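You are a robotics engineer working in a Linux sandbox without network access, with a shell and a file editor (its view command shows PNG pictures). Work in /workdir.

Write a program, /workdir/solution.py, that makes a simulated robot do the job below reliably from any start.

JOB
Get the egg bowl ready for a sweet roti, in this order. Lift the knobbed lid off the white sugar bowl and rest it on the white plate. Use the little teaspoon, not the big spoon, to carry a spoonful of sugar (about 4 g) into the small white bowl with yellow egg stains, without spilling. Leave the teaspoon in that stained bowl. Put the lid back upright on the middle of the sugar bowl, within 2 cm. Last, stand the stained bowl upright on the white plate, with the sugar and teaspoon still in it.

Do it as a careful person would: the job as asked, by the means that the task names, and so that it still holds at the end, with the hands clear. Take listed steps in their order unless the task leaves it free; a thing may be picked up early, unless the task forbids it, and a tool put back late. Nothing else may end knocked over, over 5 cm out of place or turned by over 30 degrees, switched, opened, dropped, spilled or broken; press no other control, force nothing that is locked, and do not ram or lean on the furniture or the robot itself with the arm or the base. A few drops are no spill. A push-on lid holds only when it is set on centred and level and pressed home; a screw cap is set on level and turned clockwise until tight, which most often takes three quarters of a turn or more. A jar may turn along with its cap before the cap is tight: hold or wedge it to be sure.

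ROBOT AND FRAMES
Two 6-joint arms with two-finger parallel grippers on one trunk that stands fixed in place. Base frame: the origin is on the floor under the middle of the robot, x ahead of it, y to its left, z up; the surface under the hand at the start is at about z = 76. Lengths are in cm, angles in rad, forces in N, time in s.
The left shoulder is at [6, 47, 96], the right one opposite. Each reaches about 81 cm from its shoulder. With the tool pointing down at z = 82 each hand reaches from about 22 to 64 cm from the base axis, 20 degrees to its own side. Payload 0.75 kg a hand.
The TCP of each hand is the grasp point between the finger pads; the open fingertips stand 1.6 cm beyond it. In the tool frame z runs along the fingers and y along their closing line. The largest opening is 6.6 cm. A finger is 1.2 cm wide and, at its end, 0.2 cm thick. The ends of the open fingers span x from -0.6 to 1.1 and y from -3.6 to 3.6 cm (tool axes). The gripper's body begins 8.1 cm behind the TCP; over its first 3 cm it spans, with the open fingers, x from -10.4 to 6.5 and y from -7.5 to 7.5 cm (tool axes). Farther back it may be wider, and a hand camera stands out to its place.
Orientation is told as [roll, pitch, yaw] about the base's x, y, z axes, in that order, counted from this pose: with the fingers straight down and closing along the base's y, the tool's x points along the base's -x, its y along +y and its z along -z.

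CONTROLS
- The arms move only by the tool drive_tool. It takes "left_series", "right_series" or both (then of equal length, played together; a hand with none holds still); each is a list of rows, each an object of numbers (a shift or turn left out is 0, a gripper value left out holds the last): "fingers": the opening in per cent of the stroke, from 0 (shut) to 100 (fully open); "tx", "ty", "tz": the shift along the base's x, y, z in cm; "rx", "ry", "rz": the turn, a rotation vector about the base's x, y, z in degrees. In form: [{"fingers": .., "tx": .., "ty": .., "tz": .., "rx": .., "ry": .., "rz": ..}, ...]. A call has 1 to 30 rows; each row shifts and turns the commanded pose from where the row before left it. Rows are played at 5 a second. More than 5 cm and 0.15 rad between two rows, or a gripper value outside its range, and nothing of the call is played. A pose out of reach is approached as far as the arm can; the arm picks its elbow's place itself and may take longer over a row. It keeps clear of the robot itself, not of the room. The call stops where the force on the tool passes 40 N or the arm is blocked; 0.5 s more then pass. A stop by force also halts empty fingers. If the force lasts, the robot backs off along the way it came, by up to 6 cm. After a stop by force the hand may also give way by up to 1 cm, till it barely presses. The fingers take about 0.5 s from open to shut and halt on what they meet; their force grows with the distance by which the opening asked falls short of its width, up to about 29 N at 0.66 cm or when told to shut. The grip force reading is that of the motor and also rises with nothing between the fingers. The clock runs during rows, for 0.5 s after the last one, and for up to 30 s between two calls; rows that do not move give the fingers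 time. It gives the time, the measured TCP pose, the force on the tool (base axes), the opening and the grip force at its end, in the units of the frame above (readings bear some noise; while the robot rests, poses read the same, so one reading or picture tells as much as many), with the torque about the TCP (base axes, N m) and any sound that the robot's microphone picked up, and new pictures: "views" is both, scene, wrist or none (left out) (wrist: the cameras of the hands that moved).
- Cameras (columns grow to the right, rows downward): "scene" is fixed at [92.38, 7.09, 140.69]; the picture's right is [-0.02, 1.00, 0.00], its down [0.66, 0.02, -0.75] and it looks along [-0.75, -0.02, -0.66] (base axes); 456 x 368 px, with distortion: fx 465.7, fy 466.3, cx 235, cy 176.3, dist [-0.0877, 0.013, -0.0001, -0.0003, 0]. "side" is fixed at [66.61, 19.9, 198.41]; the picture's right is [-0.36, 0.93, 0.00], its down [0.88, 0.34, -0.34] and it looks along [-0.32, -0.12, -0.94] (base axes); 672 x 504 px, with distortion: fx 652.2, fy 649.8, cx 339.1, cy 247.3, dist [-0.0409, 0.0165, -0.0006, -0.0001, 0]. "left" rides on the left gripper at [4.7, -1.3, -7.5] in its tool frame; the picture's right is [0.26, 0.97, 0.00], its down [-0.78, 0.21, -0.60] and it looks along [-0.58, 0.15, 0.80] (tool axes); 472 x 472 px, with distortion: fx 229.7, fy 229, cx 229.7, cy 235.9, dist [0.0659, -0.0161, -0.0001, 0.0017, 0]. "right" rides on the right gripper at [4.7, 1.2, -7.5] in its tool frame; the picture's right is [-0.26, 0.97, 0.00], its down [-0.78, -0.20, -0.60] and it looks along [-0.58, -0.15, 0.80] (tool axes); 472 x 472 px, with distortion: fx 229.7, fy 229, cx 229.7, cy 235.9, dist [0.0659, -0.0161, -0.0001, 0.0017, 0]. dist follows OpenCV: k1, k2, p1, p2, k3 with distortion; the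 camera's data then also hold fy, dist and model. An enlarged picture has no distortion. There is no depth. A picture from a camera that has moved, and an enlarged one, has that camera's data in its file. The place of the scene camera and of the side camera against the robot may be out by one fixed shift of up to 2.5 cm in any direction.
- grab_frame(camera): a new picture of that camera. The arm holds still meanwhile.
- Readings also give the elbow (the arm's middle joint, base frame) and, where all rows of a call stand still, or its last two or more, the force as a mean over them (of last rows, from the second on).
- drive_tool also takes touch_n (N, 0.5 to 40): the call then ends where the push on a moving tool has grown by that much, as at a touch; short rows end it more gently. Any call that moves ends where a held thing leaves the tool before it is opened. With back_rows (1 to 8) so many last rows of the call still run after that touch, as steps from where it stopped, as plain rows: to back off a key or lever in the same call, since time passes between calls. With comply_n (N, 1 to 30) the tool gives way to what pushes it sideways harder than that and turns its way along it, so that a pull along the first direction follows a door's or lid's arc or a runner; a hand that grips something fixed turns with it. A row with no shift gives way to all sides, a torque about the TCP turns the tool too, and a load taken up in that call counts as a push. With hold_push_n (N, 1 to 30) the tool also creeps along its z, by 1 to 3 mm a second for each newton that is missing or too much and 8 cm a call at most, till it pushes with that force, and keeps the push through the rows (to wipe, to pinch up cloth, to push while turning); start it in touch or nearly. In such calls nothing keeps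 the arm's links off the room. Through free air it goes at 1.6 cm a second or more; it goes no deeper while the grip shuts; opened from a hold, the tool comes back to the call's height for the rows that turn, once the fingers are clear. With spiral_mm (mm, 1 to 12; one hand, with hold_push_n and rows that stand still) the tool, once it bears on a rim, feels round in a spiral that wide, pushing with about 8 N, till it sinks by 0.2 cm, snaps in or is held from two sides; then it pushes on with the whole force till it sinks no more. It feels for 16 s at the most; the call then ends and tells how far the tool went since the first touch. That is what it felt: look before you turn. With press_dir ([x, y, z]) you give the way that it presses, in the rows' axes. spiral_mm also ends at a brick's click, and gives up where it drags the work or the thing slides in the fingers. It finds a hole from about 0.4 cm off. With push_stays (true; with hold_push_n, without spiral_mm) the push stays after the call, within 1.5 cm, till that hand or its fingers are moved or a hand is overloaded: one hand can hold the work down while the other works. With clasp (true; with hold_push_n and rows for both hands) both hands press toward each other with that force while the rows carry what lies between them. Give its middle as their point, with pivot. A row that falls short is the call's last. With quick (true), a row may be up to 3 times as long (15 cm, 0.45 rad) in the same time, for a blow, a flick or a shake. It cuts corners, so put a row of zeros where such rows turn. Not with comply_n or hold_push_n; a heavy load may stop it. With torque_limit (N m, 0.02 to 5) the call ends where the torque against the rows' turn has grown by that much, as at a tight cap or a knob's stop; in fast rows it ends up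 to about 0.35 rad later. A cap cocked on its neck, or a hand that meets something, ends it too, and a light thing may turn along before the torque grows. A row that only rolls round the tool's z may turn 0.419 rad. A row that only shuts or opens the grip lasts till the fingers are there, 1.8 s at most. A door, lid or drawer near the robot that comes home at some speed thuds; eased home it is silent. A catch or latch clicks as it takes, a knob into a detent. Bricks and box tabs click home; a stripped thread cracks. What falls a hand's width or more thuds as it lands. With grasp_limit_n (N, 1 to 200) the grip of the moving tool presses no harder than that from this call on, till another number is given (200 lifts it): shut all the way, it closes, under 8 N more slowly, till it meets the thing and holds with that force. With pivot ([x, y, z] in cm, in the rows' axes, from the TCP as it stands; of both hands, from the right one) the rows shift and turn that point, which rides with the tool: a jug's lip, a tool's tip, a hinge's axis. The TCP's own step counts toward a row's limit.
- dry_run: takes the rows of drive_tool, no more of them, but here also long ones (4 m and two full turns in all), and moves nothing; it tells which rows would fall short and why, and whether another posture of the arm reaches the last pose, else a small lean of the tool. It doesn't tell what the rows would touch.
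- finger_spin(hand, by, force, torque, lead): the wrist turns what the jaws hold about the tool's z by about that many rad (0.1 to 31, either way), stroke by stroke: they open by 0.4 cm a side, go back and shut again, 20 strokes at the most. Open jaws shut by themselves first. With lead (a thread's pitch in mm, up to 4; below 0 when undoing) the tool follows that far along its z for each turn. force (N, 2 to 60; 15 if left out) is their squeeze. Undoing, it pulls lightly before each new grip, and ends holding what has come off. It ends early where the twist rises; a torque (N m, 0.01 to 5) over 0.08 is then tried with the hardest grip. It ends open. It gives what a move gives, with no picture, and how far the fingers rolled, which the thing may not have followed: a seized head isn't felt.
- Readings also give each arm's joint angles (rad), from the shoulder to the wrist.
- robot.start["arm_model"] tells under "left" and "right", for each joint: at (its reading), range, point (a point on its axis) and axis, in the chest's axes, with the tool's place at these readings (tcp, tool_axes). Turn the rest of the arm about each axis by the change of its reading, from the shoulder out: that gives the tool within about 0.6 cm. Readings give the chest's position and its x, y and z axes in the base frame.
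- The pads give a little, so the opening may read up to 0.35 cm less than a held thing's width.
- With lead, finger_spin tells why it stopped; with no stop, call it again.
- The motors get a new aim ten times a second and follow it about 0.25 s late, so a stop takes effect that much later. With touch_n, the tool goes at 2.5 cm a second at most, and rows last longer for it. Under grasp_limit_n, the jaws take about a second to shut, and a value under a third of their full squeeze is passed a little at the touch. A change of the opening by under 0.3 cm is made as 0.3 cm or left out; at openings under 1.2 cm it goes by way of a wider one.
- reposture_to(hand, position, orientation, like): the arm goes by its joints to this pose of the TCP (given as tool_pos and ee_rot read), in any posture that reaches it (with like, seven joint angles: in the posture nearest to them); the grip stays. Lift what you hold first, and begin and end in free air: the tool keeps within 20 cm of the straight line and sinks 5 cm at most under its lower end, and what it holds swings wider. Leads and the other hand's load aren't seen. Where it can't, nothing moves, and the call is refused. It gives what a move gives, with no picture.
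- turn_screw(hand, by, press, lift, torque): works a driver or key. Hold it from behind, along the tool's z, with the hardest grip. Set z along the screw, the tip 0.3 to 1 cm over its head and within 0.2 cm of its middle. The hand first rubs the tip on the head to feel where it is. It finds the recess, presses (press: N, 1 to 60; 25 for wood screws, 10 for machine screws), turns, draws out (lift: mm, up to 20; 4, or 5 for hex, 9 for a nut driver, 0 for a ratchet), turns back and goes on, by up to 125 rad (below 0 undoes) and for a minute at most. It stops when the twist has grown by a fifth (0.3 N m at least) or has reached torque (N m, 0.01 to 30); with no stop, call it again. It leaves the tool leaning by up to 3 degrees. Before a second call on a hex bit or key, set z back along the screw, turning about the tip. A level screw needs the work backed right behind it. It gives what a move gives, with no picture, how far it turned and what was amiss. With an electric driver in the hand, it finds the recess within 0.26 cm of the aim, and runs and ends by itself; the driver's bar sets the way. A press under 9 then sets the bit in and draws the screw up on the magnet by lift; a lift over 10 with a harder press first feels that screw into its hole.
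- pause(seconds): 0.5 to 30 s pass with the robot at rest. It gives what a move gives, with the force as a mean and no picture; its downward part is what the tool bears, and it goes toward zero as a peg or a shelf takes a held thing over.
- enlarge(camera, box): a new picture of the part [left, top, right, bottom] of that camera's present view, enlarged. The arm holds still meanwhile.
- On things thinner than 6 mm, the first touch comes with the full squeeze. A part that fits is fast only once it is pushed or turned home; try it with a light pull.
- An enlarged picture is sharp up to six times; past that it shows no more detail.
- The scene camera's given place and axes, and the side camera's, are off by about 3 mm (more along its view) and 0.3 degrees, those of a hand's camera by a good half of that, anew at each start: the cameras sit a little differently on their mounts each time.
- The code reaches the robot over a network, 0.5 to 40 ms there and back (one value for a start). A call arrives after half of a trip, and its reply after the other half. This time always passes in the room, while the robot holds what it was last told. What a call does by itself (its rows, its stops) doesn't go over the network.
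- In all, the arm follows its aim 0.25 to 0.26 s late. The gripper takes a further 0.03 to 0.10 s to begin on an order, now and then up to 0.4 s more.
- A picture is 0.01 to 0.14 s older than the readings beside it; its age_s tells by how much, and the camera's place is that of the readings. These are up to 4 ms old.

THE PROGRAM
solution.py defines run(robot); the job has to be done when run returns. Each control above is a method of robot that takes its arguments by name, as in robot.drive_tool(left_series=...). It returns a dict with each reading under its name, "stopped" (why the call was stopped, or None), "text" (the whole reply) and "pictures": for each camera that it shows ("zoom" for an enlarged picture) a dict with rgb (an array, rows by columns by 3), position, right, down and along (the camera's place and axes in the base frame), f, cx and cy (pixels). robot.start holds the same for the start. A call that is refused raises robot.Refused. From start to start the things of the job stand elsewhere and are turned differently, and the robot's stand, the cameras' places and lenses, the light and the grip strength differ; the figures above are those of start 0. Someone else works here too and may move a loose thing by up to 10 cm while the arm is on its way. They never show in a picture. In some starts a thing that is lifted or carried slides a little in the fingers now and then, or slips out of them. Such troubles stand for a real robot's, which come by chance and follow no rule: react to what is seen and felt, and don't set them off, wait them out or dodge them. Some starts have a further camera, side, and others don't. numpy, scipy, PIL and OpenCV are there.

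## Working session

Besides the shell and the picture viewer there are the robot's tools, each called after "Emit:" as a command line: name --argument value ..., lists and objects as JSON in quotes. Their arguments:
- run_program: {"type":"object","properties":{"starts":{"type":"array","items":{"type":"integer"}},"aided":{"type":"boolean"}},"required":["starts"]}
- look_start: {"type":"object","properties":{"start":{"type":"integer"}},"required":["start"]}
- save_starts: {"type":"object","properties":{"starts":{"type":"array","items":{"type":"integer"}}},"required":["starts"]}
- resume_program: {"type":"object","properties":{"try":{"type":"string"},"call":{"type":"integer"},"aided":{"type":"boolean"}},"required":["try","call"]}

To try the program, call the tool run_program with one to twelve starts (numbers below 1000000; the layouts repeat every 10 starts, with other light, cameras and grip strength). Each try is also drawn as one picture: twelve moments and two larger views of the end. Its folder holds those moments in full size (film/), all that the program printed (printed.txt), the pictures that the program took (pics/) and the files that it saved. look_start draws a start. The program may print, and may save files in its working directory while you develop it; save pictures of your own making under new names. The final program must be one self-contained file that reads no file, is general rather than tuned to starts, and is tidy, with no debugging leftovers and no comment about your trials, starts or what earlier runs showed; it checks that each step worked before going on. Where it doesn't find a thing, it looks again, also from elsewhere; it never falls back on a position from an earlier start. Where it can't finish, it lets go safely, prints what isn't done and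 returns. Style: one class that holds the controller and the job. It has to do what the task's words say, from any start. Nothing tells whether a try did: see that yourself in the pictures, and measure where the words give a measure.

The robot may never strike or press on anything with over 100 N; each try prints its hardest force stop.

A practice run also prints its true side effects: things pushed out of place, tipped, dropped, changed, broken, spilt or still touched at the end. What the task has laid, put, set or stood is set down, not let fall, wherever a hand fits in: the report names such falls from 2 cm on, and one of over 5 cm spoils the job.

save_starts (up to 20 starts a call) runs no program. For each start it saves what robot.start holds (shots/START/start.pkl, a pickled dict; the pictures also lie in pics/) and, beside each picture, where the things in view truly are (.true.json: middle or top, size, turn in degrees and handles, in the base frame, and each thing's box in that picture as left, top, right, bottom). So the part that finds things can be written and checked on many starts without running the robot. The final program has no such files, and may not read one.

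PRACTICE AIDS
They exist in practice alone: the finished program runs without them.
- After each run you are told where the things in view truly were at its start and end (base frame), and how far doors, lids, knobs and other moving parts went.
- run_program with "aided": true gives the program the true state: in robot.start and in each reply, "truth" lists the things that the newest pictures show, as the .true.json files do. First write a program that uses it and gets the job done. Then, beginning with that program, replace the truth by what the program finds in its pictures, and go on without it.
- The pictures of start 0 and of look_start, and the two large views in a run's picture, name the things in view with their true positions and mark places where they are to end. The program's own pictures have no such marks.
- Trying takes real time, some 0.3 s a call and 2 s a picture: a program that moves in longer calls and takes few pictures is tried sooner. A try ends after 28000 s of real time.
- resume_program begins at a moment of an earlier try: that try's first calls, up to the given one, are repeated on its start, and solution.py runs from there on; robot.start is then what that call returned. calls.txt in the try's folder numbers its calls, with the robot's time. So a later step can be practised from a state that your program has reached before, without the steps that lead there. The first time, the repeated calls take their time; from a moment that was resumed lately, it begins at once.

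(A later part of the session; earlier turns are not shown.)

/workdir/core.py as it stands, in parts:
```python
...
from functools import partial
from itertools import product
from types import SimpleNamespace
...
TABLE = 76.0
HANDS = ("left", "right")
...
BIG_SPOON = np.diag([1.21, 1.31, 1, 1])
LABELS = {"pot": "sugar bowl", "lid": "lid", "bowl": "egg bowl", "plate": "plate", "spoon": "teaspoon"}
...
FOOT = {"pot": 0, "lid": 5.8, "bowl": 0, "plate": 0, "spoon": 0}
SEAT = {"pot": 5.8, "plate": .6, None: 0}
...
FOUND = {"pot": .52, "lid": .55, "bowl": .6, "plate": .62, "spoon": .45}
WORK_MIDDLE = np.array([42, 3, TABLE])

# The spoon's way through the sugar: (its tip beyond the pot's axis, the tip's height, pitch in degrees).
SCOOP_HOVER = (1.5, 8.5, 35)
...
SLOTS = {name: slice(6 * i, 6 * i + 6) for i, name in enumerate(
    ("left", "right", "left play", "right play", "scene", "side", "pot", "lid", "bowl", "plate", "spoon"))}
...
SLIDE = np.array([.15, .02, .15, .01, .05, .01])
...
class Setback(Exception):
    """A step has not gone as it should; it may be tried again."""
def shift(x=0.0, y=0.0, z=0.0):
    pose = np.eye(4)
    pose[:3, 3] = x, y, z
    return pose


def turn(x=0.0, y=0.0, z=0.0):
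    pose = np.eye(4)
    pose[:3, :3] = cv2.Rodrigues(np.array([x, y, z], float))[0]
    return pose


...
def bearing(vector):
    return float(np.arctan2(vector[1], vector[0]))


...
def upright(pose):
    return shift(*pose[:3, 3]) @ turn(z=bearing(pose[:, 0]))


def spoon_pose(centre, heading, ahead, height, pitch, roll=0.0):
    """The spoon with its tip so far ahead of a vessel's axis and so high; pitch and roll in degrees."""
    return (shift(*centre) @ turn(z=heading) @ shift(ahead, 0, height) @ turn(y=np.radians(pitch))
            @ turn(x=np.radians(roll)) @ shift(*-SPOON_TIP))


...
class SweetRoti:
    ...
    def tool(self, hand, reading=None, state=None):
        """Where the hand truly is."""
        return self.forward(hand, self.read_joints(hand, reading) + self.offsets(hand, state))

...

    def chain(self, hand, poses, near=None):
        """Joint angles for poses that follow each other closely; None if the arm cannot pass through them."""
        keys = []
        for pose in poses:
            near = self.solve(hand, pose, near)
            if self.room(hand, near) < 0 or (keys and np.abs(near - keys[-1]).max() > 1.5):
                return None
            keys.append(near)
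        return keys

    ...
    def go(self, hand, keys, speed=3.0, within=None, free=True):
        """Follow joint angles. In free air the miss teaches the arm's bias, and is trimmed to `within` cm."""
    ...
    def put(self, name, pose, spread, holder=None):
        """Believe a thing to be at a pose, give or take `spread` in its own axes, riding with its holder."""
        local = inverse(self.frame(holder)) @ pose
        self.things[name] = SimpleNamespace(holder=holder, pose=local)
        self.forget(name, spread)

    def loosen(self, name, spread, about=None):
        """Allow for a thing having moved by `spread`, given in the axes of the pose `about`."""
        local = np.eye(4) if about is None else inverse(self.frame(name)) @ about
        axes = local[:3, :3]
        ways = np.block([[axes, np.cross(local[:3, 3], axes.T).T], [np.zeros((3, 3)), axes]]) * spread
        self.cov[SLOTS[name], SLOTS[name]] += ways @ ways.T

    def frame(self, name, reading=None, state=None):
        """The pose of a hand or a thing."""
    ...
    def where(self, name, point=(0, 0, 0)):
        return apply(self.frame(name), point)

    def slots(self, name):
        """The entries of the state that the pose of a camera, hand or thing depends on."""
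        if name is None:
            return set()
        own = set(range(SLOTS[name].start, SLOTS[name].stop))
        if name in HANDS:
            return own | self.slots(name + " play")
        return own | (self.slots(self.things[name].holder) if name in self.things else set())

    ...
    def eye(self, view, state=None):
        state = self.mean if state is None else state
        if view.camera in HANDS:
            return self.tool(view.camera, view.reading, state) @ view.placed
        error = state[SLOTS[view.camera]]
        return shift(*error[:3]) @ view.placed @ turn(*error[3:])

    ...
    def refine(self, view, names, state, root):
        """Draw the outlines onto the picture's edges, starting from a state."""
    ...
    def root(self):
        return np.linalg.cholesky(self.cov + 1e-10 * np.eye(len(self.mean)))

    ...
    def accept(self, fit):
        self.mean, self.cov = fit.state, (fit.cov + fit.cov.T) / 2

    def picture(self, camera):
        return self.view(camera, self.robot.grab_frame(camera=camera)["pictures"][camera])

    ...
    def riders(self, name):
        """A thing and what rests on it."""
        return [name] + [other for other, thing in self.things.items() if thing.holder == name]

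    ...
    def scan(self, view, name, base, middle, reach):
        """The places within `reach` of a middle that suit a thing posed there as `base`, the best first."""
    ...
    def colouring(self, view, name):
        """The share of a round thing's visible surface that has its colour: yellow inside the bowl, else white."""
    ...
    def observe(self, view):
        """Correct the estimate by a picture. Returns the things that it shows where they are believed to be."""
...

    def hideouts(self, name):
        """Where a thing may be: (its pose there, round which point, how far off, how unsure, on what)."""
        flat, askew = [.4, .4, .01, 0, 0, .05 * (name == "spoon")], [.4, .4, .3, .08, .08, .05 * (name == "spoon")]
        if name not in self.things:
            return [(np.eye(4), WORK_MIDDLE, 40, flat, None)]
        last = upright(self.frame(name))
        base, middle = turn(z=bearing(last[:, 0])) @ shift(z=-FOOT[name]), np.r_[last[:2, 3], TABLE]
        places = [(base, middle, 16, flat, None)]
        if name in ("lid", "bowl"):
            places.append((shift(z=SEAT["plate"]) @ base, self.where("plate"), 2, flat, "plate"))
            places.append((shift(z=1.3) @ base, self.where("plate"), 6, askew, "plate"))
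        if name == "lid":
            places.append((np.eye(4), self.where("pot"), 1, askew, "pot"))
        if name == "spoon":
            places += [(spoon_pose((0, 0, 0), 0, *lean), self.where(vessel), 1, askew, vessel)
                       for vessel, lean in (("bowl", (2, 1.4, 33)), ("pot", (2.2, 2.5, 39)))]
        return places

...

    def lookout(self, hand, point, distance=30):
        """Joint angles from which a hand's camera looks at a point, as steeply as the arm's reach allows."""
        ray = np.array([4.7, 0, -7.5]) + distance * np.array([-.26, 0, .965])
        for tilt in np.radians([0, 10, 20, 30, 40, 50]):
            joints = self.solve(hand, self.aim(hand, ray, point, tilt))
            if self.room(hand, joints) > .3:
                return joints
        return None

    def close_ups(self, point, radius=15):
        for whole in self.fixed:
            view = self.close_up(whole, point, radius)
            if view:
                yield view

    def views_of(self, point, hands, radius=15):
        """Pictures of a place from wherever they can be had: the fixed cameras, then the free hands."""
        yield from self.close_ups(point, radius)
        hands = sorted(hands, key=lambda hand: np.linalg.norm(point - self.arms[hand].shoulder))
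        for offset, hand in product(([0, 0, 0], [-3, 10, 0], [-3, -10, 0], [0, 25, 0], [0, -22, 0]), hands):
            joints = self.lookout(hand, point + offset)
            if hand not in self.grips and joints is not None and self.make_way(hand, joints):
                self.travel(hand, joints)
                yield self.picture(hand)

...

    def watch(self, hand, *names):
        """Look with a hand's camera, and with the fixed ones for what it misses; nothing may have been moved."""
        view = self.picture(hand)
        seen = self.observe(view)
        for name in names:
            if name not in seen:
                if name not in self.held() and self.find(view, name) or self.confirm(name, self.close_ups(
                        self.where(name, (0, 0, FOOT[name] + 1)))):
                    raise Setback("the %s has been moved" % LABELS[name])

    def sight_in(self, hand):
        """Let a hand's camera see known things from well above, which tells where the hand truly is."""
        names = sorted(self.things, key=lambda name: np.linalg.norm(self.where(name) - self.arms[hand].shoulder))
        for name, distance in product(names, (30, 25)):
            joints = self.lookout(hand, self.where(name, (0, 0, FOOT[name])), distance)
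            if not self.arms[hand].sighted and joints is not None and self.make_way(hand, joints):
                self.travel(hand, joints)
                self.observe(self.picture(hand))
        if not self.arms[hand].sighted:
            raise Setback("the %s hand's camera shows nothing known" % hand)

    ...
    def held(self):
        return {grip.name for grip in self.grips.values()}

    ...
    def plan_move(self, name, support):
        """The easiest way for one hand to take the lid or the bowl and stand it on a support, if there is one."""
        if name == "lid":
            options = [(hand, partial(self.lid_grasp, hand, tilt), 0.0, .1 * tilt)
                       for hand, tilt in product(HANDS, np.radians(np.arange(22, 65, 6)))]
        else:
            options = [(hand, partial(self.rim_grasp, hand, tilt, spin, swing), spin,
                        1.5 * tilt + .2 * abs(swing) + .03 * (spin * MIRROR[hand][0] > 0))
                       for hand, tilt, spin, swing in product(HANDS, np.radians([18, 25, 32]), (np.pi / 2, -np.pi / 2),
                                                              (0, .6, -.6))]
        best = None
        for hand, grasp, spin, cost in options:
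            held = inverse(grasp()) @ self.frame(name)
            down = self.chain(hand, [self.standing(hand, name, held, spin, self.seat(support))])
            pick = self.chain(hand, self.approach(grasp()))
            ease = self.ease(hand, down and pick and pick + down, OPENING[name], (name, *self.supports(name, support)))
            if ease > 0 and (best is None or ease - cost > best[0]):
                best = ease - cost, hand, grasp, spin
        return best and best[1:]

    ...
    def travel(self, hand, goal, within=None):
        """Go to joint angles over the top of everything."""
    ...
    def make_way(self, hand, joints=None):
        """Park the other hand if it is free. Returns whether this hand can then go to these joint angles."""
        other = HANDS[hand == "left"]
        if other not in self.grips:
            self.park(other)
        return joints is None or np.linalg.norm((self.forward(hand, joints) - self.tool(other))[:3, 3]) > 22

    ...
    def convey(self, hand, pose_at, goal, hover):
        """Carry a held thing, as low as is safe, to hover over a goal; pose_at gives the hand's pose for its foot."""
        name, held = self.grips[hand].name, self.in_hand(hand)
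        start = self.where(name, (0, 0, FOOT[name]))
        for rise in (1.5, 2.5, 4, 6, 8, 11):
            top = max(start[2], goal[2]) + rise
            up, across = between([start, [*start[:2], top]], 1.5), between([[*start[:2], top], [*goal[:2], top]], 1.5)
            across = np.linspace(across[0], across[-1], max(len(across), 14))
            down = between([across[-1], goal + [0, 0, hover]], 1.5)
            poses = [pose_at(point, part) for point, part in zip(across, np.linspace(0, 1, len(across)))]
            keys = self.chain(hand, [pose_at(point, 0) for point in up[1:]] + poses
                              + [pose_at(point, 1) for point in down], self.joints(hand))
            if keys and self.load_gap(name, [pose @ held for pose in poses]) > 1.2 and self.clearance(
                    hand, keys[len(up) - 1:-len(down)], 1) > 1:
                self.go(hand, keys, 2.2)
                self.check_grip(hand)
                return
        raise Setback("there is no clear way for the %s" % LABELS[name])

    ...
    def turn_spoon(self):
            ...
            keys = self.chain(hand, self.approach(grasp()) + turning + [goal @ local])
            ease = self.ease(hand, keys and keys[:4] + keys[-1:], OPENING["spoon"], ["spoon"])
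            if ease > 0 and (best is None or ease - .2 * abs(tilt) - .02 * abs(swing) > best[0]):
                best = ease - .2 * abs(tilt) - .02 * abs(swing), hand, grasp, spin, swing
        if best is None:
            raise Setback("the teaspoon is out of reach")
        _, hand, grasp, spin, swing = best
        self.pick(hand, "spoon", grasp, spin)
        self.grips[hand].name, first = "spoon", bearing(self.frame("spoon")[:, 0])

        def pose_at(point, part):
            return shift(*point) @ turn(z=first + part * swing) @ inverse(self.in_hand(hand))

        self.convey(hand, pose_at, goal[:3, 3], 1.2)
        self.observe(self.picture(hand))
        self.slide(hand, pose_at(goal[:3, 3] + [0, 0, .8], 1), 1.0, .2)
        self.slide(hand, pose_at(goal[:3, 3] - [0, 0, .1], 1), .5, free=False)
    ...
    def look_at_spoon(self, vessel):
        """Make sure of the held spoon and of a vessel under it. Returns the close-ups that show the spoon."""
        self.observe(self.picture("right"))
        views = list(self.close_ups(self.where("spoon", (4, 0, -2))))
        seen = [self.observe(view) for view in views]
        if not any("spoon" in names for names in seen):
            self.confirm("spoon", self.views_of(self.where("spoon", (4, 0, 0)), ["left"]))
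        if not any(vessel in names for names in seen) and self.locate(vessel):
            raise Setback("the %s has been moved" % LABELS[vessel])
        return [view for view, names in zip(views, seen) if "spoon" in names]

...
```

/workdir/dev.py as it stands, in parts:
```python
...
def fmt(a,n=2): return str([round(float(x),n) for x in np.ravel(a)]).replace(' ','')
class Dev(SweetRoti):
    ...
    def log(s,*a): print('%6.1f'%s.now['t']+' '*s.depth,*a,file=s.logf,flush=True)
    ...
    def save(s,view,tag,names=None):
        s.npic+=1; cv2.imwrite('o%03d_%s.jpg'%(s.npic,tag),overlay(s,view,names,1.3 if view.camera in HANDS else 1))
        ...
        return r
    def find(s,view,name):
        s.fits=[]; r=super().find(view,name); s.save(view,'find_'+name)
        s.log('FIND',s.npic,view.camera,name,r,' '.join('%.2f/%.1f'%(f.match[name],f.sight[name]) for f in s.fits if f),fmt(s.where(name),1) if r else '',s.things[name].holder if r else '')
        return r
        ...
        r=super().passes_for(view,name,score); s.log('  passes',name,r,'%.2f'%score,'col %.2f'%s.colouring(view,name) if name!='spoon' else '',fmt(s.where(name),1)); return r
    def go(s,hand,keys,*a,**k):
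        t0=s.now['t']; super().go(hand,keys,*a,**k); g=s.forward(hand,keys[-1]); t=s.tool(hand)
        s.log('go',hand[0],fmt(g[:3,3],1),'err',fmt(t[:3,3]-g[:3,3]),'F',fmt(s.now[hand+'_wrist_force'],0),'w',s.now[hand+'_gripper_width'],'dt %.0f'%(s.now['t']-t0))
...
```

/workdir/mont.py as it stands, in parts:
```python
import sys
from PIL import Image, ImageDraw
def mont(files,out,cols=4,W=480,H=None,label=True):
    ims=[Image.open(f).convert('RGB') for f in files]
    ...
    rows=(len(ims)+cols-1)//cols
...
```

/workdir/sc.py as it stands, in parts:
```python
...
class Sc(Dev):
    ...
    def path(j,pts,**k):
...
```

```bash
cd /workdir && python - <<'EOF'
s=open('core.py').read()
old=s[s.index("    def hideouts(self"):s.index("    def lookout(self")]
new='''    def hideouts(self, name, anywhere):
        """Where a thing may be: (its pose there, round which point, how far off, how unsure, on what)."""
        flat, askew = [.4, .4, .01, 0, 0, .05 * (name == "spoon")], [.4, .4, .3, .08, .08, .05 * (name == "spoon")]
        base = shift(z=-FOOT[name])
        if anywhere:
            return [(base, WORK_MIDDLE, 40, flat, None)]
        last = upright(self.frame(name))
        base = turn(z=bearing(last[:, 0])) @ base
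        places = [(base, np.r_[last[:2, 3], TABLE], 16, flat, None)]
        if name in ("lid", "bowl"):
            places.append((shift(z=SEAT["plate"]) @ base, self.where("plate"), 2, flat, "plate"))
            places.append((shift(z=1.3) @ base, self.where("plate"), 6, askew, "plate"))
        if name == "lid":
            places.append((np.eye(4), self.where("pot"), 1, askew, "pot"))
        if name == "spoon":
            places += [(spoon_pose((0, 0, 0), 0, *lean), self.where(vessel), 1, askew, vessel)
                       for vessel, lean in (("bowl", (2, 1.4, 33)), ("pot", (2.2, 2.5, 39)))]
        return places

    def try_out(self, view, name, pose, spread, holder=None):
        """Suppose a thing to be near a pose. Returns the share of its outline that then lies on edges, and the fit."""
        self.put(name, pose, spread, holder)
        fit = self.fit(view, [part for part in self.riders(name) if part == name or part in self.shapes])
        if fit is None or fit.sight[name] < .4:
            return 0.0, fit
        return sum(fit.match[part] * fit.points[part] for part in fit.match) / sum(fit.points.values()), fit

    def find(self, view, name, anywhere=False):
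        """Search a picture for a thing and take up its new place. Returns whether it was found."""
        things, mean, cov = dict(self.things), self.mean.copy(), self.cov.copy()
        hideouts, found = self.hideouts(name, anywhere), []
        if name == "pot" and "lid" not in self.things:
            self.put("lid", np.eye(4), [.08, .08, .02, .005, .005, 0])
            self.things["lid"].holder = "pot"
        for base, middle, reach, spread, holder in hideouts:
            for score, place in self.scan(view, name, base, middle, reach)[:2 if holder else 4]:
                match, fit = self.try_out(view, name, place, spread, holder)
                if match > FOUND[name]:
                    prior, self.mean = self.mean, fit.state
                    pose, coloured = self.frame(name), name == "spoon" or self.colouring(view, name) > .6
                    self.mean = prior
                    if coloured and (name != "spoon" or holder or self.is_teaspoon(view, place, score, match)):
                        found.append((match * fit.sight[name] ** .3, fit.state, pose, spread, holder))
        if not found:
            self.things, self.mean, self.cov = things, mean, cov
            return False
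        _, state, pose, spread, holder = max(found, key=lambda item: item[0])
        prior, self.mean = self.mean, state
        self.put(name, pose, np.maximum(spread, [.5, .5, 0, 0, 0, 0] if holder else [4, 4, 0, 0, 0, 0]), holder)
        state, self.mean = self.mean, prior
        self.mean[SLOTS[name]] = 0
        self.accept(self.refine(view, [name], state, self.root()))
        return True

    def is_teaspoon(self, view, place, score, match):
        """Whether a candidate on the table is seen large, is clearly a spoon, and is not rather the big spoon."""
        if score + match < .95 or view.focal[0] < 5 * np.linalg.norm((self.eye(view) - place)[:3, 3]):
            return False
        return all(self.try_out(view, "spoon", big, [.6, .4, .01, 0, 0, .05])[0] < match + .03
                   for _, big in self.scan(view, "spoon", BIG_SPOON, place[:3, 3], 3)[:2])

'''
s=s.replace(old,new)
old=s[s.index("    def views_of(self"):s.index("    def watch(self")]
new='''    def views_of(self, points, hands=HANDS):
        """Pictures of places from wherever they can be had: the fixed cameras, then the free hands."""
        for point in points:
            yield from self.close_ups(point, 17)
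        for point in points if len(points) > 1 else points[0] + np.array([(0, 0, 0), (-3, 10, 0), (-3, -10, 0)]):
            for hand in sorted(hands, key=lambda hand: np.linalg.norm(point - self.arms[hand].shoulder)):
                joints = self.lookout(hand, point)
                if hand not in self.grips and joints is not None and self.make_way(hand, joints):
                    self.travel(hand, joints)
                    yield self.picture(hand)

    def confirm(self, name, views):
        """Go through pictures until one shows a thing. Returns whether it had to be searched for."""
        for view in views:
            if name in self.observe(view):
                return False
            if self.things[name].holder in HANDS:
                self.loosen(name, 4 * SLIDE, self.tool(self.things[name].holder))
                if name in self.observe(view):
                    return False
            elif self.find(view, name):
                return True
        raise Setback("the %s was not found" % LABELS[name])

    def search(self, name):
        """Look for a thing all over the work area."""
        wide = [] if name == "spoon" else self.close_ups(WORK_MIDDLE, 36)
        for view in chain(wide, self.views_of(WORK_TILES)):
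            self.observe(view)
            if self.find(view, name, anywhere=True):
                return
        raise Setback("the %s was not found" % LABELS[name])

    def locate(self, name):
        """Make sure where a thing is. Returns whether it was elsewhere than believed."""
        try:
            moved = name not in self.things or self.confirm(name, self.views_of([self.foot(name)]))
            if name not in self.things:
                self.search(name)
        except Setback:
            if name not in self.things:
                raise
            moved = not self.search(name)
        if self.things[name].holder is None:
            feet = [(-6.2, 0, 0), (4.6, 0, 0)] if name == "spoon" else [(0, 0, 0)]
            self.table_points += [self.where(name, foot)[:2] for foot in feet]
        return moved

'''
s=s.replace(old,new)
s=s.replace("from itertools import product","from itertools import chain, product")
s=s.replace('''                if name not in self.held() and self.find(view, name) or self.confirm(name, self.close_ups(
                        self.where(name, (0, 0, FOOT[name] + 1)))):''','''                if name not in self.held() and self.find(view, name) or self.confirm(
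                        name, self.close_ups(self.foot(name))):''')
s=s.replace('''    def slots(self, name):''','''    def foot(self, name):
        return self.where(name, (0, 0, FOOT[name]))

    def slots(self, name):''')
s=s.replace("self.where(name, (0, 0, FOOT[name])), distance","self.foot(name), distance").replace("start = self.where(name, (0, 0, FOOT[name]))","start = self.foot(name)")
s=s.replace('''self.views_of(self.where("spoon", (4, 0, 0)), ["left"])''','''self.views_of([self.where("spoon", (4, 0, 0))], ["left"])''')
s=s.replace('''WORK_MIDDLE = np.array([42, 3, TABLE])
''','''WORK_MIDDLE = np.array([42, 3, TABLE])
WORK_TILES = [np.array([x, y, TABLE]) for x in (35, 54) for y in (0, -20, 20)]
''')
s=s.replace('''self.grips[hand].name, first = "spoon", bearing(self.frame("spoon")[:, 0])''','''first = bearing(self.frame("spoon")[:, 0])''')
s=s.replace("def chain(self, hand","def joint_path(self, hand").replace("self.chain(","self.joint_path(")
open('core.py','w').write(s)
d=open('dev.py').read()
old=d[d.index("    def find(s,"):d.index("    def go(s,")]
d=d.replace(old,'''    def find(s,view,name,anywhere=False):
        s.fits=[]; r=super().find(view,name,anywhere); s.save(view,'find_'+name)
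        s.log('FIND',s.npic,view.camera,name,r,' '.join('%.2f/%.1f'%(f.match[name],f.sight[name]) for f in s.fits if f),fmt(s.foot(name),1) if r else '',s.things[name].holder if r else '')
        return r
    def is_teaspoon(s,view,place,score,match):
        r=super().is_teaspoon(view,place,score,match); s.log('  teaspoon',r,'%.2f+%.2f'%(score,match),fmt(place[:3,3],1)); return r
''')
open('dev.py','w').write(d)
EOF
cat > solution.py <<'EOF'
import sys; sys.path.insert(0,'/workdir')
from dev import *
def run(robot):
    Dev(robot).run()
EOF
cat > lg.sh <<'EOF'
#!/bin/bash
# lg.sh run_glob [from_time] [to_time] [grep -v pattern]: compact log
f=$(ls -d /workdir/runs/$1* | tail -1)/log.txt
awk -v a=${2:-0} -v b=${3:-9999} '$1>=a && $1<=b' $f | grep -v -E "${4:-DUMP}" | sed -E 's/ +/ /g; s/-0\.0([],])/0\1/g; s/0\.0([],])/0\1/g; s/([-,[ ])0\./\1./g' | cut -c1-${W:-170}
EOF
chmod +x lg.sh; python -c "import core"
```

```text
(no output)
```

Emit:
run_program --starts '[6]' --aided true

```text
start 6: the program crashed; ended at 214 s after 125 calls; force stops 0; side effects: sugar bowl lid is still touched; picture: runs/017_start6/film.png
truly, at the start (base frame, cm): sugar bowl lid middle [43.0, -15.0, 83.6], turned 90.0 degrees; used plate middle [41.3, 22.6, 77.0], turned 150.0 degrees; teaspoon middle [32.3, -0.3, 76.7], turned 86.0 degrees; sugar bowl middle [43.0, -15.0, 79.2], turned 90.0 degrees; small white bowl middle [49.0, -1.9, 79.1], turned 90.0 degrees; eggshell chip middle [52.0, 6.6, 76.2], turned 90.0 degrees; steel spoon middle [55.4, -8.8, 76.7], turned 27.0 degrees
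truly, at the end (base frame, cm): sugar bowl lid middle [42.9, -14.6, 86.4], turned 89.0 degrees; used plate middle [41.3, 22.6, 77.0], turned 150.0 degrees; teaspoon middle [48.0, -5.6, 80.9], turned 67.0 degrees; sugar bowl middle [43.0, -15.0, 79.2], turned 90.0 degrees; small white bowl middle [50.6, -2.9, 79.1], turned 74.0 degrees; steel spoon middle [55.4, -8.8, 76.7], turned 27.0 degrees; eggshell chip middle [52.0, 6.6, 76.2], turned 90.0 degrees; big-blistered roti middle [62.3, -33.2, 80.4]; square steel pan middle [66.0, 7.4, 81.0], turned 56.0 degrees; fried dough scrap middle [76.6, -18.1, 79.8], turned 90.0 degrees; blue paper slip middle [71.4, 6.5, 76.0], its own corners [[72.1, 3.5, 76.0], [73.2, 9.1, 76.0], [70.7, 9.5, 76.0], [69.6, 3.9, 76.0]], 100% lying open; gas knob middle [29.3, -49.3, 66.0], turned to 0.0 degrees (shut 0.0, open 150.0); large square roti middle [79.0, -29.6, 80.3]; dark-freckled roti middle [61.7, -49.7, 80.3]
truly, parts that move: gas knob turns from 0 (shut) to 150 (open) degrees: 0 at the start, 0 to 0 on the way, 0 at the end
Traceback (most recent call last):
  File "solution.py", line 4, in run
    Dev(robot).run()
    ~~~~~~~~~~~~~~^^
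  File "/workdir/core.py", line 1386, in run
    self.move("lid", "pot")
    ~~~~~~~~~^^^^^^^^^^^^^^
  File "/workdir/dev.py", line 68, in f
    try: return getattr(SweetRoti,name)(s,*a,**k)
                ~~~~~~~~~~~~~~~~~~~~~~~^^^^^^^^^^
  File "/workdir/core.py", line 1190, in move
    self.set_down(hand, goal)
    ~~~~~~~~~~~~~^^^^^^^^^^^^
  File "/workdir/dev.py", line 68, in f
    try: return getattr(SweetRoti,name)(s,*a,**k)
                ~~~~~~~~~~~~~~~~~~~~~~~^^^^^^^^^^
  File "/workdir/core.py", line 1157, in set_down
    self.watch(hand, *filter(None, [holder]))
    ~~~~~~~~~~^^^^^^^^^^^^^^^^^^^^^^^^^^^^^^^
  File "/workdir/core.py", line 915, in watch
    raise Setback("the %s has been moved" % LABELS[name])
core.Setback: the sugar bowl has been moved
```

```bash
cd /workdir && W=200 ./lg.sh 017 11 999 | sed -E 's/ plate\[[^]]*\]//'
```

```text
 11.9 go r [25.0,-38.0,102.0] err [.06,.03,-.05] F [9.0,5.0,6.0] w 6.6 dt 6
 11.9 obs 1 scene |
 11.9 FIND 2 scene bowl True .92/1.0 .39/1.0 .38/1.0 .36/1.0 [48.9,-1.5,76.0] None
 11.9 obs 3 scene bowl .91/141 st .3 | bowl[-.1,.5,0]
 11.9 FIND 4 scene pot True .82/1.0 .83/1.0 .35/1.0 .83/1.0 [43.1,-14.9,76.0] None
 11.9 obs 5 scene bowl .93/138 lid .74/101 pot .82/77 st .5 | lid[.1,.1,0] pot[.1,.1,.1] bowl[0,.2,0]
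 11.9 FIND 6 scene plate True .91/1.0 .91/1.0 .91/1.0 .26/1.0 [41.2,22.8,76.0] None
 11.9 obs 7 scene bowl .93/129 lid .84/101 pot .76/76 plate .98/90 st .8 | lid[.1,.2,0] pot[.1,.1,.1] bowl[0,.2,0]
 11.9 teaspoon True .81+0.62 [32.7,-.6,76.0]
 11.9 teaspoon True .59+0.62 [32.4,1.1,76.0]
 11.9 teaspoon True .53+0.62 [31.9,0,76.0]
 11.9 teaspoon True .51+0.62 [32.4,-3.1,76.0]
 11.9 FIND 8 scene spoon True .62/1.0 .56/1.0 .56/1.0 .62/1.0 .56/1.0 .44/1.0 .62/1.0 .56/1.0 .56/1.0 .62/1.0 .56/1.0 .56/1.0 [32.4,0,76.0] None
 11.9 > move lid plate
 11.9 obs 9 scene bowl .96/72 -lid .95/7 plate .96/95 spoon .65/110 st .6 | lid[.1,.3,0] spoon[0,.3,0] pot[.1,.3,.1] bowl[0,.3,0]
 11.9 obs 10 scene bowl .94/138 lid .83/101 pot .77/77 plate .94/70 spoon .63/143 st .5 | lid[.1,.3,0] spoon[0,.3,0] pot[.1,.3,.1] bowl[0,.3,0]
 11.9 > pick left lid [.91] .0
 11.9 > sight_in left
 20.4 go l [38.6,24.7,97.4] err [.05,.05,.02] F [-12.0,9.0,-4.0] w 6.6 dt 8
 20.4 obs 11 left bowl .96/34 plate .89/72 spoon .67/99 st 1.4 | lid[-.1,-.5,0] spoon[-.1,-.5,0] pot[0,-.6,.1] bowl[-.1,-.5,0]
 25.1 go l [41.6,-13.3,95.2] err [-.02,.04,-.14] F [-13.0,22.0,0] w 6.6 dt 5
 25.1 obs 12 left lid .83/47 st .6 | lid[0,-.3,0] spoon[0,-.3,0] pot[0,-.4,.1] bowl[0,-.3,0]
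 26.9 grip l 4.0 4.01
 28.7 go l [41.2,-12.4,87.8] err [-.05,.01,.06] F [3.0,-5.0,5.0] w 4.01 dt 2
 28.7 obs 13 left -bowl .73/11 lid .74/94 pot .49/43 st 1.0 | lid[0,-.3,0] spoon[0,-.2,0] pot[.1,-.3,0] bowl[0,-.3,0]
 31.7 go l [42.3,-14.0,86.3] err [.01,-.02,-.16] F [-12.0,22.0,3.0] w 4.01 dt 3
 31.7 obs 14 left lid .60/97 pot .53/40 st .6 | lid[0,-.2,0] spoon[0,-.2,0] pot[0,-.2,0] bowl[0,-.2,0]
 34.4 go l [42.8,-15.0,85.4] err [-.04,.04,-.13] F [-15.0,26.0,2.0] w 4.01 dt 3
 35.7 grip l 0 1.85
 35.7 > set_down left plate
 47.6 go l [40.9,22.6,82.5] err [.12,.16,.14] F [5.0,-3.0,7.0] w 1.85 dt 12
 48.6 go l [40.9,22.6,82.5] err [-.06,-.11,.03] F [-8.0,5.0,5.0] w 1.85 dt 1
 48.6 obs 15 left -bowl .35/34 lid .59/100 -pot .74/9 plate .77/32 st 2.9 | lid[0,0,-.1]t2/1 spoon[0,-.1,0] pot[0,-.2,0] bowl[0,-.1,0]
 50.4 go l [40.9,22.5,81.5] err [.08,-.15,-.03] F [-6.0,6.0,7.0] w 1.85 dt 2
 50.4 obs 16 left -bowl .32/21 lid .61/100 -pot .81/5 plate .93/28 st .7 | lid[-.1,0,-.1]t0/1 spoon[0,-.1,0] pot[.1,-.2,0] bowl[0,-.1,0]
 51.7 go l [41.0,22.5,81.3] err [-.04,-.06,-.02] F [8.0,-7.0,-13.0] w 1.85 dt 1
 53.8 go l [41.0,22.5,80.2] err [.22,-.12,.29] F [-6.0,6.0,9.0] w 1.85 dt 2
 53.8 > release left [.9,-.4,0,41.5,.4,.9,0,22.3,0,0,1.0,70.8,0,0,0,1.0] [.4, .4, .05, .01, .01, 0] plate
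 55.6 grip l 3.1500000000000004 3.14
 57.7 go l [38.9,24.0,82.6] err [-.03,-.11,.21] F [8.0,-6.0,-12.0] w 3.14 dt 2
 59.4 go l [38.7,23.9,87.0] err [.01,-.05,.04] F [5.0,-4.0,-10] w 3.14 dt 2
 61.2 grip l 6.6 6.55
 61.2 obs 17 left -bowl .44/52 lid .75/71 -pot .45/13 plate .79/41 st .8 | lid[0,-.1,0] spoon[0,-.1,0] pot[0,-.2,0] bowl[0,-.1,-.1]
 61.2 obs 18 scene bowl .96/73 lid .70/120 plate .97/95 spoon .64/110 st 1.6 | lid[.1,0,0] spoon[.2,0,0] pot[.2,-.1,.1] bowl[.2,-.1,-.1]
 61.2 obs 19 scene bowl .96/69 lid .73/120 plate .98/95 spoon .65/111 st .7 | lid[.2,0,0] spoon[.2,0,0] pot[.2,-.1,.1] bowl[.2,-.1,-.1]
 61.2 > add_sugar
 61.2 > take_spoon
 61.2 obs 20 scene bowl .95/106 lid .73/120 pot .82/147 plate .98/71 spoon .62/143 st .9 | lid[.2,0,0] spoon[.2,0,0] pot[.2,-.1,0] bowl[.2,-.1,0]
 61.2 > turn_spoon
 61.2 > pick right spoon [-.6,.3,0] 0
 66.4 go l [25.0,38.0,102.0] err [-.07,.13,-.06] F [0,-1.0,-10] w 6.55 dt 5
 66.4 > sight_in right
 70.9 go r [40.9,-17.1,97.4] err [.13,-.07,.01] F [-10,-9.0,-2.0] w 6.6 dt 4
 70.9 obs 21 right bowl .77/68 pot .79/186 spoon .58/140 st 1.3 | lid[.2,0,0] spoon[.2,0,0] pot[.2,-.1,0] bowl[.2,0,0]
 74.0 go r [32.4,-1.7,88.6] err [-.09,-.08,-.17] F [2.0,3.0,7.0] w 6.6 dt 3
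 74.0 obs 22 right bowl .90/42 lid .68/120 plate .96/94 spoon .54/124 st 1.5 | lid[.2,0,0] spoon[.3,.1,0] pot[.3,0,0] bowl[.3,0,0]
 75.6 grip r 2.6 2.59
 77.3 go r [32.5,-2.0,81.5] err [-.17,-.11,.11] F [1.0,2.0,5.0] w 2.59 dt 2
 77.3 obs 23 right -bowl .31/9 lid .65/91 plate .73/71 spoon .48/128 st .9 | lid[.2,0,0] spoon[.3,.1,0] pot[.3,0,.1] bowl[.3,0,0]
 80.1 go r [32.5,-1.3,79.1] err [-.01,.02,-.07] F [9.0,16.0,-6.0] w 2.59 dt 3
 80.1 obs 24 right -bowl .00/3 lid .67/84 plate .67/68 spoon .55/124 st 1.1 | lid[.2,0,0] spoon[.2,0,0] pot[.3,-.1,.1] bowl[.3,0,0]
 82.3 go r [32.5,-.8,77.5] err [.02,.33,.12] F [-8.0,-12.0,4.0] w 2.59 dt 2
 83.7 grip r 0 .5
 85.5 go r [34.4,-.2,78.8] err [.17,.09,-.01] F [-8.0,-14.0,4.0] w .5 dt 2
 85.5 obs 25 right spoon .68/44 st 1.4 | lid[.2,0,0] spoon[.2,.2,-.2]t3/1 pot[.3,-.1,.1] bowl[.3,0,0]
 87.3 go r [34.5,-.3,78.6] err [.04,.1,.01] F [-9.0,-15.0,3.0] w .5 dt 2
 88.6 go r [34.5,-.3,77.7] err [-.06,.02,.1] F [2.0,4.0,6.0] w .5 dt 1
 88.6 > release right [.3,-1.0,0,34.4,1.0,.3,0,0,0,0,1.0,76.0,0,0,0,1.0] [.4, .3, .01, 0, 0, .05] None
 90.4 grip r 1.8 1.8
 92.1 go r [34.1,-1.2,81.2] err [.1,-.2,-.04] F [6.0,12.0,-6.0] w 1.8 dt 2
 93.6 go r [33.5,-2.1,87.5] err [.02,.02,-.07] F [7.0,12.0,-5.0] w 1.8 dt 2
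 94.6 grip r 6.6 6.55
 94.6 obs 26 scene bowl .93/127 lid .76/118 pot .85/155 plate .98/83 spoon .60/147 st .6 | lid[.2,0,0] spoon[.2,.1,0]t0/3 pot[.2,-.1,0] bowl[.2,0,0]
 94.6 > pick right spoon [-2.8,.73]
 94.6 > sight_in right
 98.0 go r [32.8,-5.3,87.9] err [.05,-.08,.07] F [8.0,12.0,-4.0] w 6.55 dt 3
 98.0 obs 27 right bowl .77/59 lid .63/121 plate .86/113 spoon .62/116 st 1.5 | lid[.2,0,0] spoon[.2,.1,0]t0/3 pot[.2,0,.1] bowl[.2,0,0]
 99.7 grip r 2.6 2.57
 103.4 go r [32.5,-5.9,80.7] err [.06,-.2,-.02] F [0,2.0,4.0] w 2.57 dt 4
 103.4 obs 28 right -bowl .42/10 -lid .44/45 plate .59/48 spoon .54/133 st .6 | lid[.1,0,0] spoon[.2,.1,0]t0/3 pot[.2,-.1,.1] bowl[.2,0,0]
 105.3 go r [33.0,-4.4,78.8] err [.03,.14,.07] F [-6.0,-7.0,7.0] w 2.57 dt 2
 105.3 obs 29 right -bowl .29/4 -lid .34/38 plate .66/43 spoon .49/140 st .9 | lid[.1,0,0] spoon[.1,0,0]t0/3 pot[.2,-.1,.1] bowl[.2,-.1,0]
 107.9 go r [33.3,-3.4,77.5] err [.27,.01,.21] F [-5.0,-9.0,6.0] w 2.57 dt 3
 109.2 grip r 0 .67
 111.9 go r [33.7,-3.3,81.7] err [-.04,-.21,-.1] F [7.0,6.0,-10] w .67 dt 3
 111.9 > scoop
 111.9 obs 30 scene bowl .93/142 pot .87/155 plate .98/17 spoon .46/147 st .9 | lid[.1,0,0] spoon[.1,.1,.1]t1/2 pot[.1,-.1,0] bowl[.2,-.1,0]
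 116.6 go r [36.2,-21.7,94.0] err [-.1,-.19,-.06] F [11.0,10,-3.0] w .67 dt 5
 116.6 obs 31 right pot .61/107 spoon .71/31 st .9 | lid[.1,0,0] spoon[.1,0,.2]t20/19 pot[.1,-.1,0] bowl[.2,-.1,0]
 120.2 go r [38.6,-19.9,90.8] err [.16,-.08,.05] F [-11.0,-10,-2.0] w .67 dt 4
 120.2 obs 32 right pot .53/38 spoon .64/32 st .7 | lid[.1,0,0] spoon[.2,.1,.1]t34/35 pot[.2,-.1,0] bowl[.2,-.1,0]
 120.2 obs 33 scene bowl .91/134 lid .75/85 pot .82/155 plate .98/57 spoon .53/153 st .9 | lid[.1,0,0] spoon[.2,0,-.1]t35/35 pot[.1,-.1,0] bowl[.2,-.1,0]
 120.2 obs 34 side bowl .71/44 pot .78/218 spoon .48/140 st 1.3 | lid[.1,0,0] spoon[.2,0,0]t34/35 pot[.2,-.1,.1] bowl[.2,-.1,0]
 126.3 go r [39.3,-18.0,88.5] err [.06,-.01,.06] F [-13.0,-12.0,-1.0] w .67 dt 6
 141.2 go r [37.2,-20.5,85.2] err [-.14,-.03,-.17] F [10,8.0,-7.0] w .67 dt 15
 141.2 obs 35 right -bowl .46/4 -lid .96/14 pot .70/38 -plate .43/9 spoon .53/33 st .8 | lid[.1,0,0] spoon[.1,-.1,0]t2/3 pot[.2,-.1,.1] bowl[.2,-.1,0]
 141.2 obs 36 scene bowl .93/142 lid .74/54 pot .82/155 plate .99/51 spoon .41/143 st .7 | lid[.1,0,0] spoon[0,-.1,.1]t4/3 pot[.2,-.1,.1] bowl[.2,-.1,0]
 141.2 obs 37 side bowl .75/50 pot .81/219 spoon .44/140 st 1.5 | lid[.1,0,0] spoon[.1,-.1,.3]t7/3 pot[.2,-.1,.1] bowl[.2,-.1,0]
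 141.2 > pour
 141.2 obs 38 scene bowl .93/141 lid .75/114 pot .80/155 plate .99/68 spoon .52/111 st 1.2 | lid[.1,0,0] spoon[.1,-.2,0]t4/3 pot[.2,-.1,.1] bowl[.2,-.1,0]
 148.8 go r [43.8,-7.7,85.3] err [0,.04,-.04] F [-9.0,-10,2.0] w .67 dt 8
 148.8 obs 39 right bowl .65/81 lid .70/91 pot .68/41 plate .69/39 spoon .58/33 st 2.0 | lid[.1,0,0] spoon[.2,0,-.1]t1/1 pot[.1,-.1,.1] bowl[.1,-.1,0]
 148.8 obs 40 scene bowl .87/142 lid .76/120 pot .85/157 plate .96/85 spoon .52/147 st .7 | lid[.1,0,0] spoon[.2,0,.1]t3/1 pot[.1,-.1,.1] bowl[.1,-.1,0]
 148.8 obs 41 side bowl .64/72 pot .73/134 plate .95/19 spoon .54/140 st 1.8 | lid[.1,0,0] spoon[.2,0,0]t1/1 pot[.1,-.1,.1] bowl[.1,-.1,0]
 157.5 go r [46.1,-7.4,85.7] err [-.05,.19,.02] F [7.0,14.0,-8.0] w .67 dt 9
 157.5 > lay_spoon
 157.5 obs 42 right -bowl .38/27 lid .58/39 pot .53/36 plate .98/20 spoon .61/35 st 2.1 | lid[.1,0,0] spoon[0,.1,.1]t79/80 pot[0,-.1,.1] bowl[.1,-.1,0]
 157.5 obs 43 scene bowl .89/130 lid .77/120 pot .85/159 plate .96/64 spoon .50/151 st 1.1 | lid[0,0,0] spoon[.1,-.1,0]t80/80 pot[0,-.1,.1] bowl[.1,-.1,0]
 157.5 obs 44 side bowl .67/73 pot .73/149 -plate .98/2 spoon .58/155 st .6 | lid[.1,0,0] spoon[.1,-.1,0]t80/80 pot[0,-.1,.1] bowl[.1,-.1,0]
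 168.4 go r [46.3,-7.7,85.4] err [-.07,-.03,-.16] F [17.0,18.0,-3.0] w .67 dt 11
 169.7 go r [46.3,-7.7,84.3] err [-.07,-.2,-.12] F [-4.0,-5.0,4.0] w .67 dt 1
 169.7 > release right [.3,-.9,.2,47.1,.7,.4,.5,-6.4,-.6,0,.8,80.5,0,0,0,1.0] [.8, .4, .3, .2, .06, .08] bowl
 171.9 grip r 1.9700000000000002 1.97
 173.2 go r [45.4,-7.7,87.6] err [.08,.04,.28] F [1.0,-2.0,-8.0] w 1.97 dt 1
 174.8 go r [44.4,-9.2,94.5] err [.11,-.05,.14] F [12.0,15.0,-2.0] w 1.97 dt 2
 175.9 grip r 6.6 6.6
 175.9 obs 45 right -bowl .20/88 lid .98/18 pot .84/106 plate .85/30 spoon .58/151 st 2.2 | lid[.1,0,0] spoon[.2,-.1,-.1]t36/36 pot[.1,-.1,.1] bowl[-1.5,.9,0]
 175.9 obs 46 scene -bowl .19/140 lid .79/56 pot .88/157 plate .94/77 spoon .53/155 st .4 | lid[.1,0,0] spoon[.1,-.1,0]t36/36 pot[.1,-.1,.1] bowl[-1.5,.9,0]
 175.9 > move lid pot
 175.9 obs 47 scene -bowl .21/140 pot .87/156 -plate .97/14 spoon .55/155 st .3 | lid[.1,0,0] spoon[.2,-.1,0]t36/36 pot[.1,-.1,.1] bowl[-1.5,.9,0]
 175.9 obs 48 scene -bowl .14/69 lid .72/56 plate .96/74 spoon .53/98 st .4 | lid[.1,0,0] spoon[.2,-.1,0]t36/36 pot[.1,-.1,.1] bowl[-1.5,.9,0]
 175.9 > pick left lid [.91] .0
 182.7 go r [25.0,-38.0,102.0] err [-.05,-.22,.02] F [9.0,6.0,3.0] w 6.6 dt 7
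 182.7 > sight_in left
 186.7 go l [39.4,23.9,90] err [-.22,-.18,.27] F [3.0,-1.0,7.0] w 6.55 dt 4
 186.7 obs 49 left -bowl .22/108 lid .81/46 pot .72/40 plate .73/35 spoon .52/89 st .9 | lid[.1,0,0] spoon[.2,-.1,0]t36/36 pot[.1,-.1,.1] bowl[-1.5,.9,0]
 188.5 grip l 4.0 3.96
 191.5 go l [38.8,24.3,82.6] err [.06,.08,-.06] F [4.0,-3.0,7.0] w 3.96 dt 3
 191.5 obs 50 left -bowl .28/20 lid .65/116 -pot .71/5 plate .86/50 st .7 | lid[.1,0,0] spoon[.2,-.1,0]t36/36 pot[.1,-.1,.1] bowl[-1.5,.9,0]
 194.4 go l [40.4,23.2,81.1] err [-.03,-.02,-.02] F [6.0,-6.0,-4.0] w 3.96 dt 3
 194.4 obs 51 left -bowl .01/11 lid .50/113 plate .81/29 st 1.0 | lid[.1,0,0] spoon[.2,-.1,0]t36/36 pot[.1,-.1,.1] bowl[-1.5,.9,0]
 197.9 go l [41.4,22.5,80.2] err [.1,-.09,.05] F [8.0,-4.0,-2.0] w 3.96 dt 4
 199.2 grip l 0 1.63
 199.2 > set_down left pot
 212.3 go l [43.0,-15.0,87.9] err [-.29,.36,-.81] F [-12.0,21.0,4.0] w 1.66 dt 13
 214.4 go l [43.0,-15.0,87.9] err [0,-.09,.09] F [9.0,-16.0,-6.0] w 1.66 dt 2
 214.4 obs 52 left lid .62/96 -pot .42/46 spoon .51/21 st 3.4 | lid[.1,-.1,.1] spoon[.2,-.1,.1]t36/36 pot[.1,-.1,.1] bowl[-1.5,.9,0]
 214.4 FIND 53 left pot True .32/0.5 .30/0.6 .63/1.0 [47.5,-24.6,76.0] None
 214.4 SETBACK set_down the sugar bowl has been moved
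```

View /workdir/runs/017_start6/film.png

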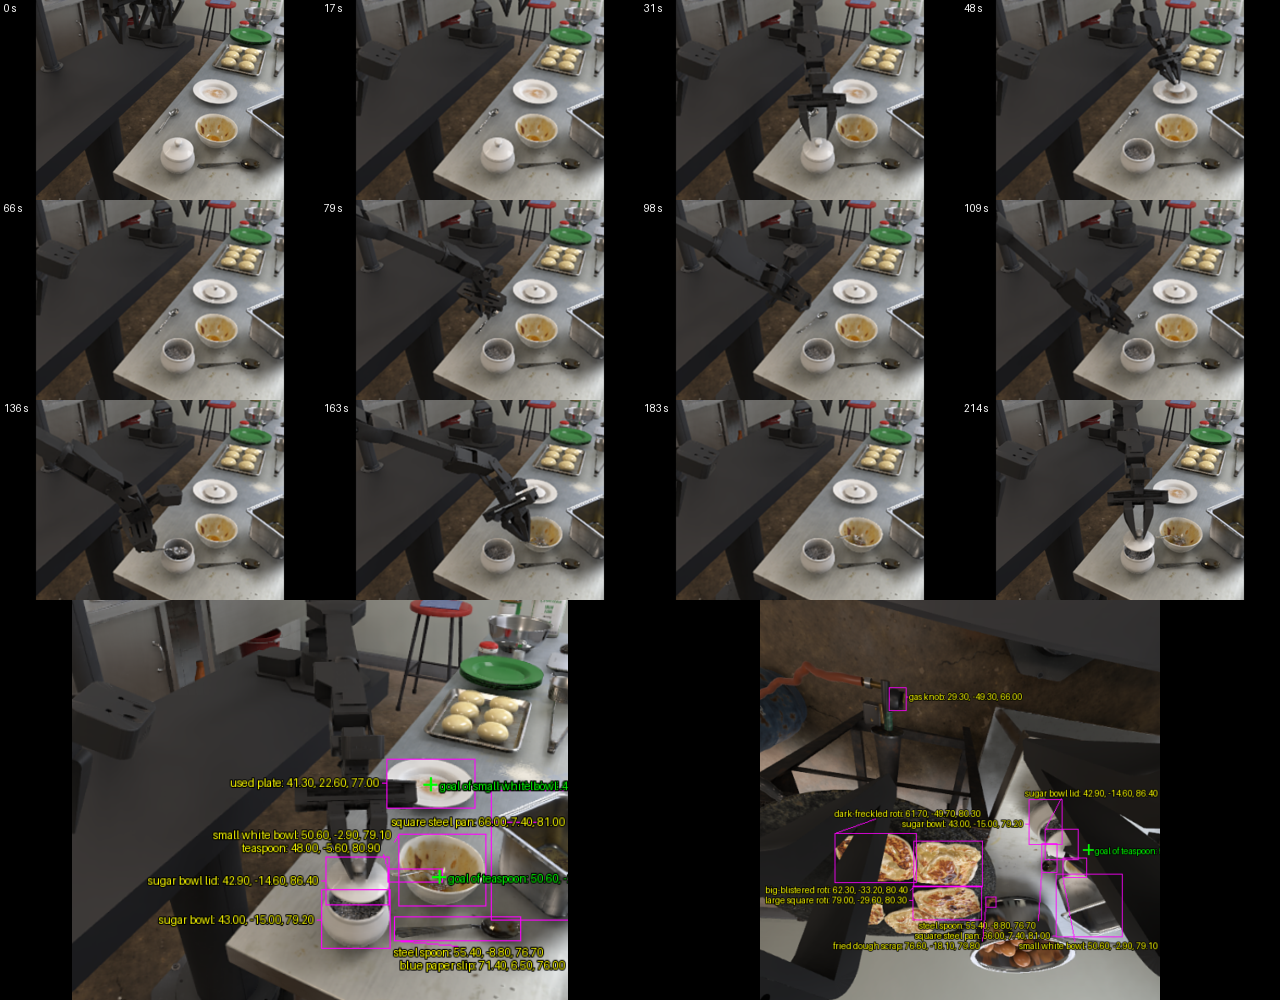

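```bash
cd /workdir && R=runs/017_start6; python mont.py pics/a.png 3 500 $R/o036* $R/o043* $R/o044* $R/o046* $R/o052* $R/o053*; grep -n -E "^ *(9[0-9]|10[0-9]) " $R/calls.txt | cut -c1-90 | head -30; ls $R/*.pkl
```

```text
90:90 149.2 s enlarge
91:91 153.6 s drive_tool
92:92 157.5 s drive_tool
93:93 157.5 s grab_frame
94:94 157.9 s enlarge
95:95 157.9 s enlarge
96:96 162.9 s drive_tool
97:97 167.5 s drive_tool
98:98 168.4 s drive_tool
99:99 169.7 s drive_tool
100:100 171.9 s drive_tool
101:101 173.2 s drive_tool
102:102 174.8 s drive_tool
103:103 175.9 s drive_tool
104:104 175.9 s grab_frame
105:105 176.4 s enlarge
106:106 176.8 s enlarge
107:107 176.9 s enlarge
108:108 182.7 s drive_tool
109:109 186.7 s drive_tool
runs/017_start6/state_01move.pkl
runs/017_start6/state_02add_sugar.pkl
runs/017_start6/state_03scoop.pkl
runs/017_start6/state_04pour.pkl
runs/017_start6/state_05move.pkl
```

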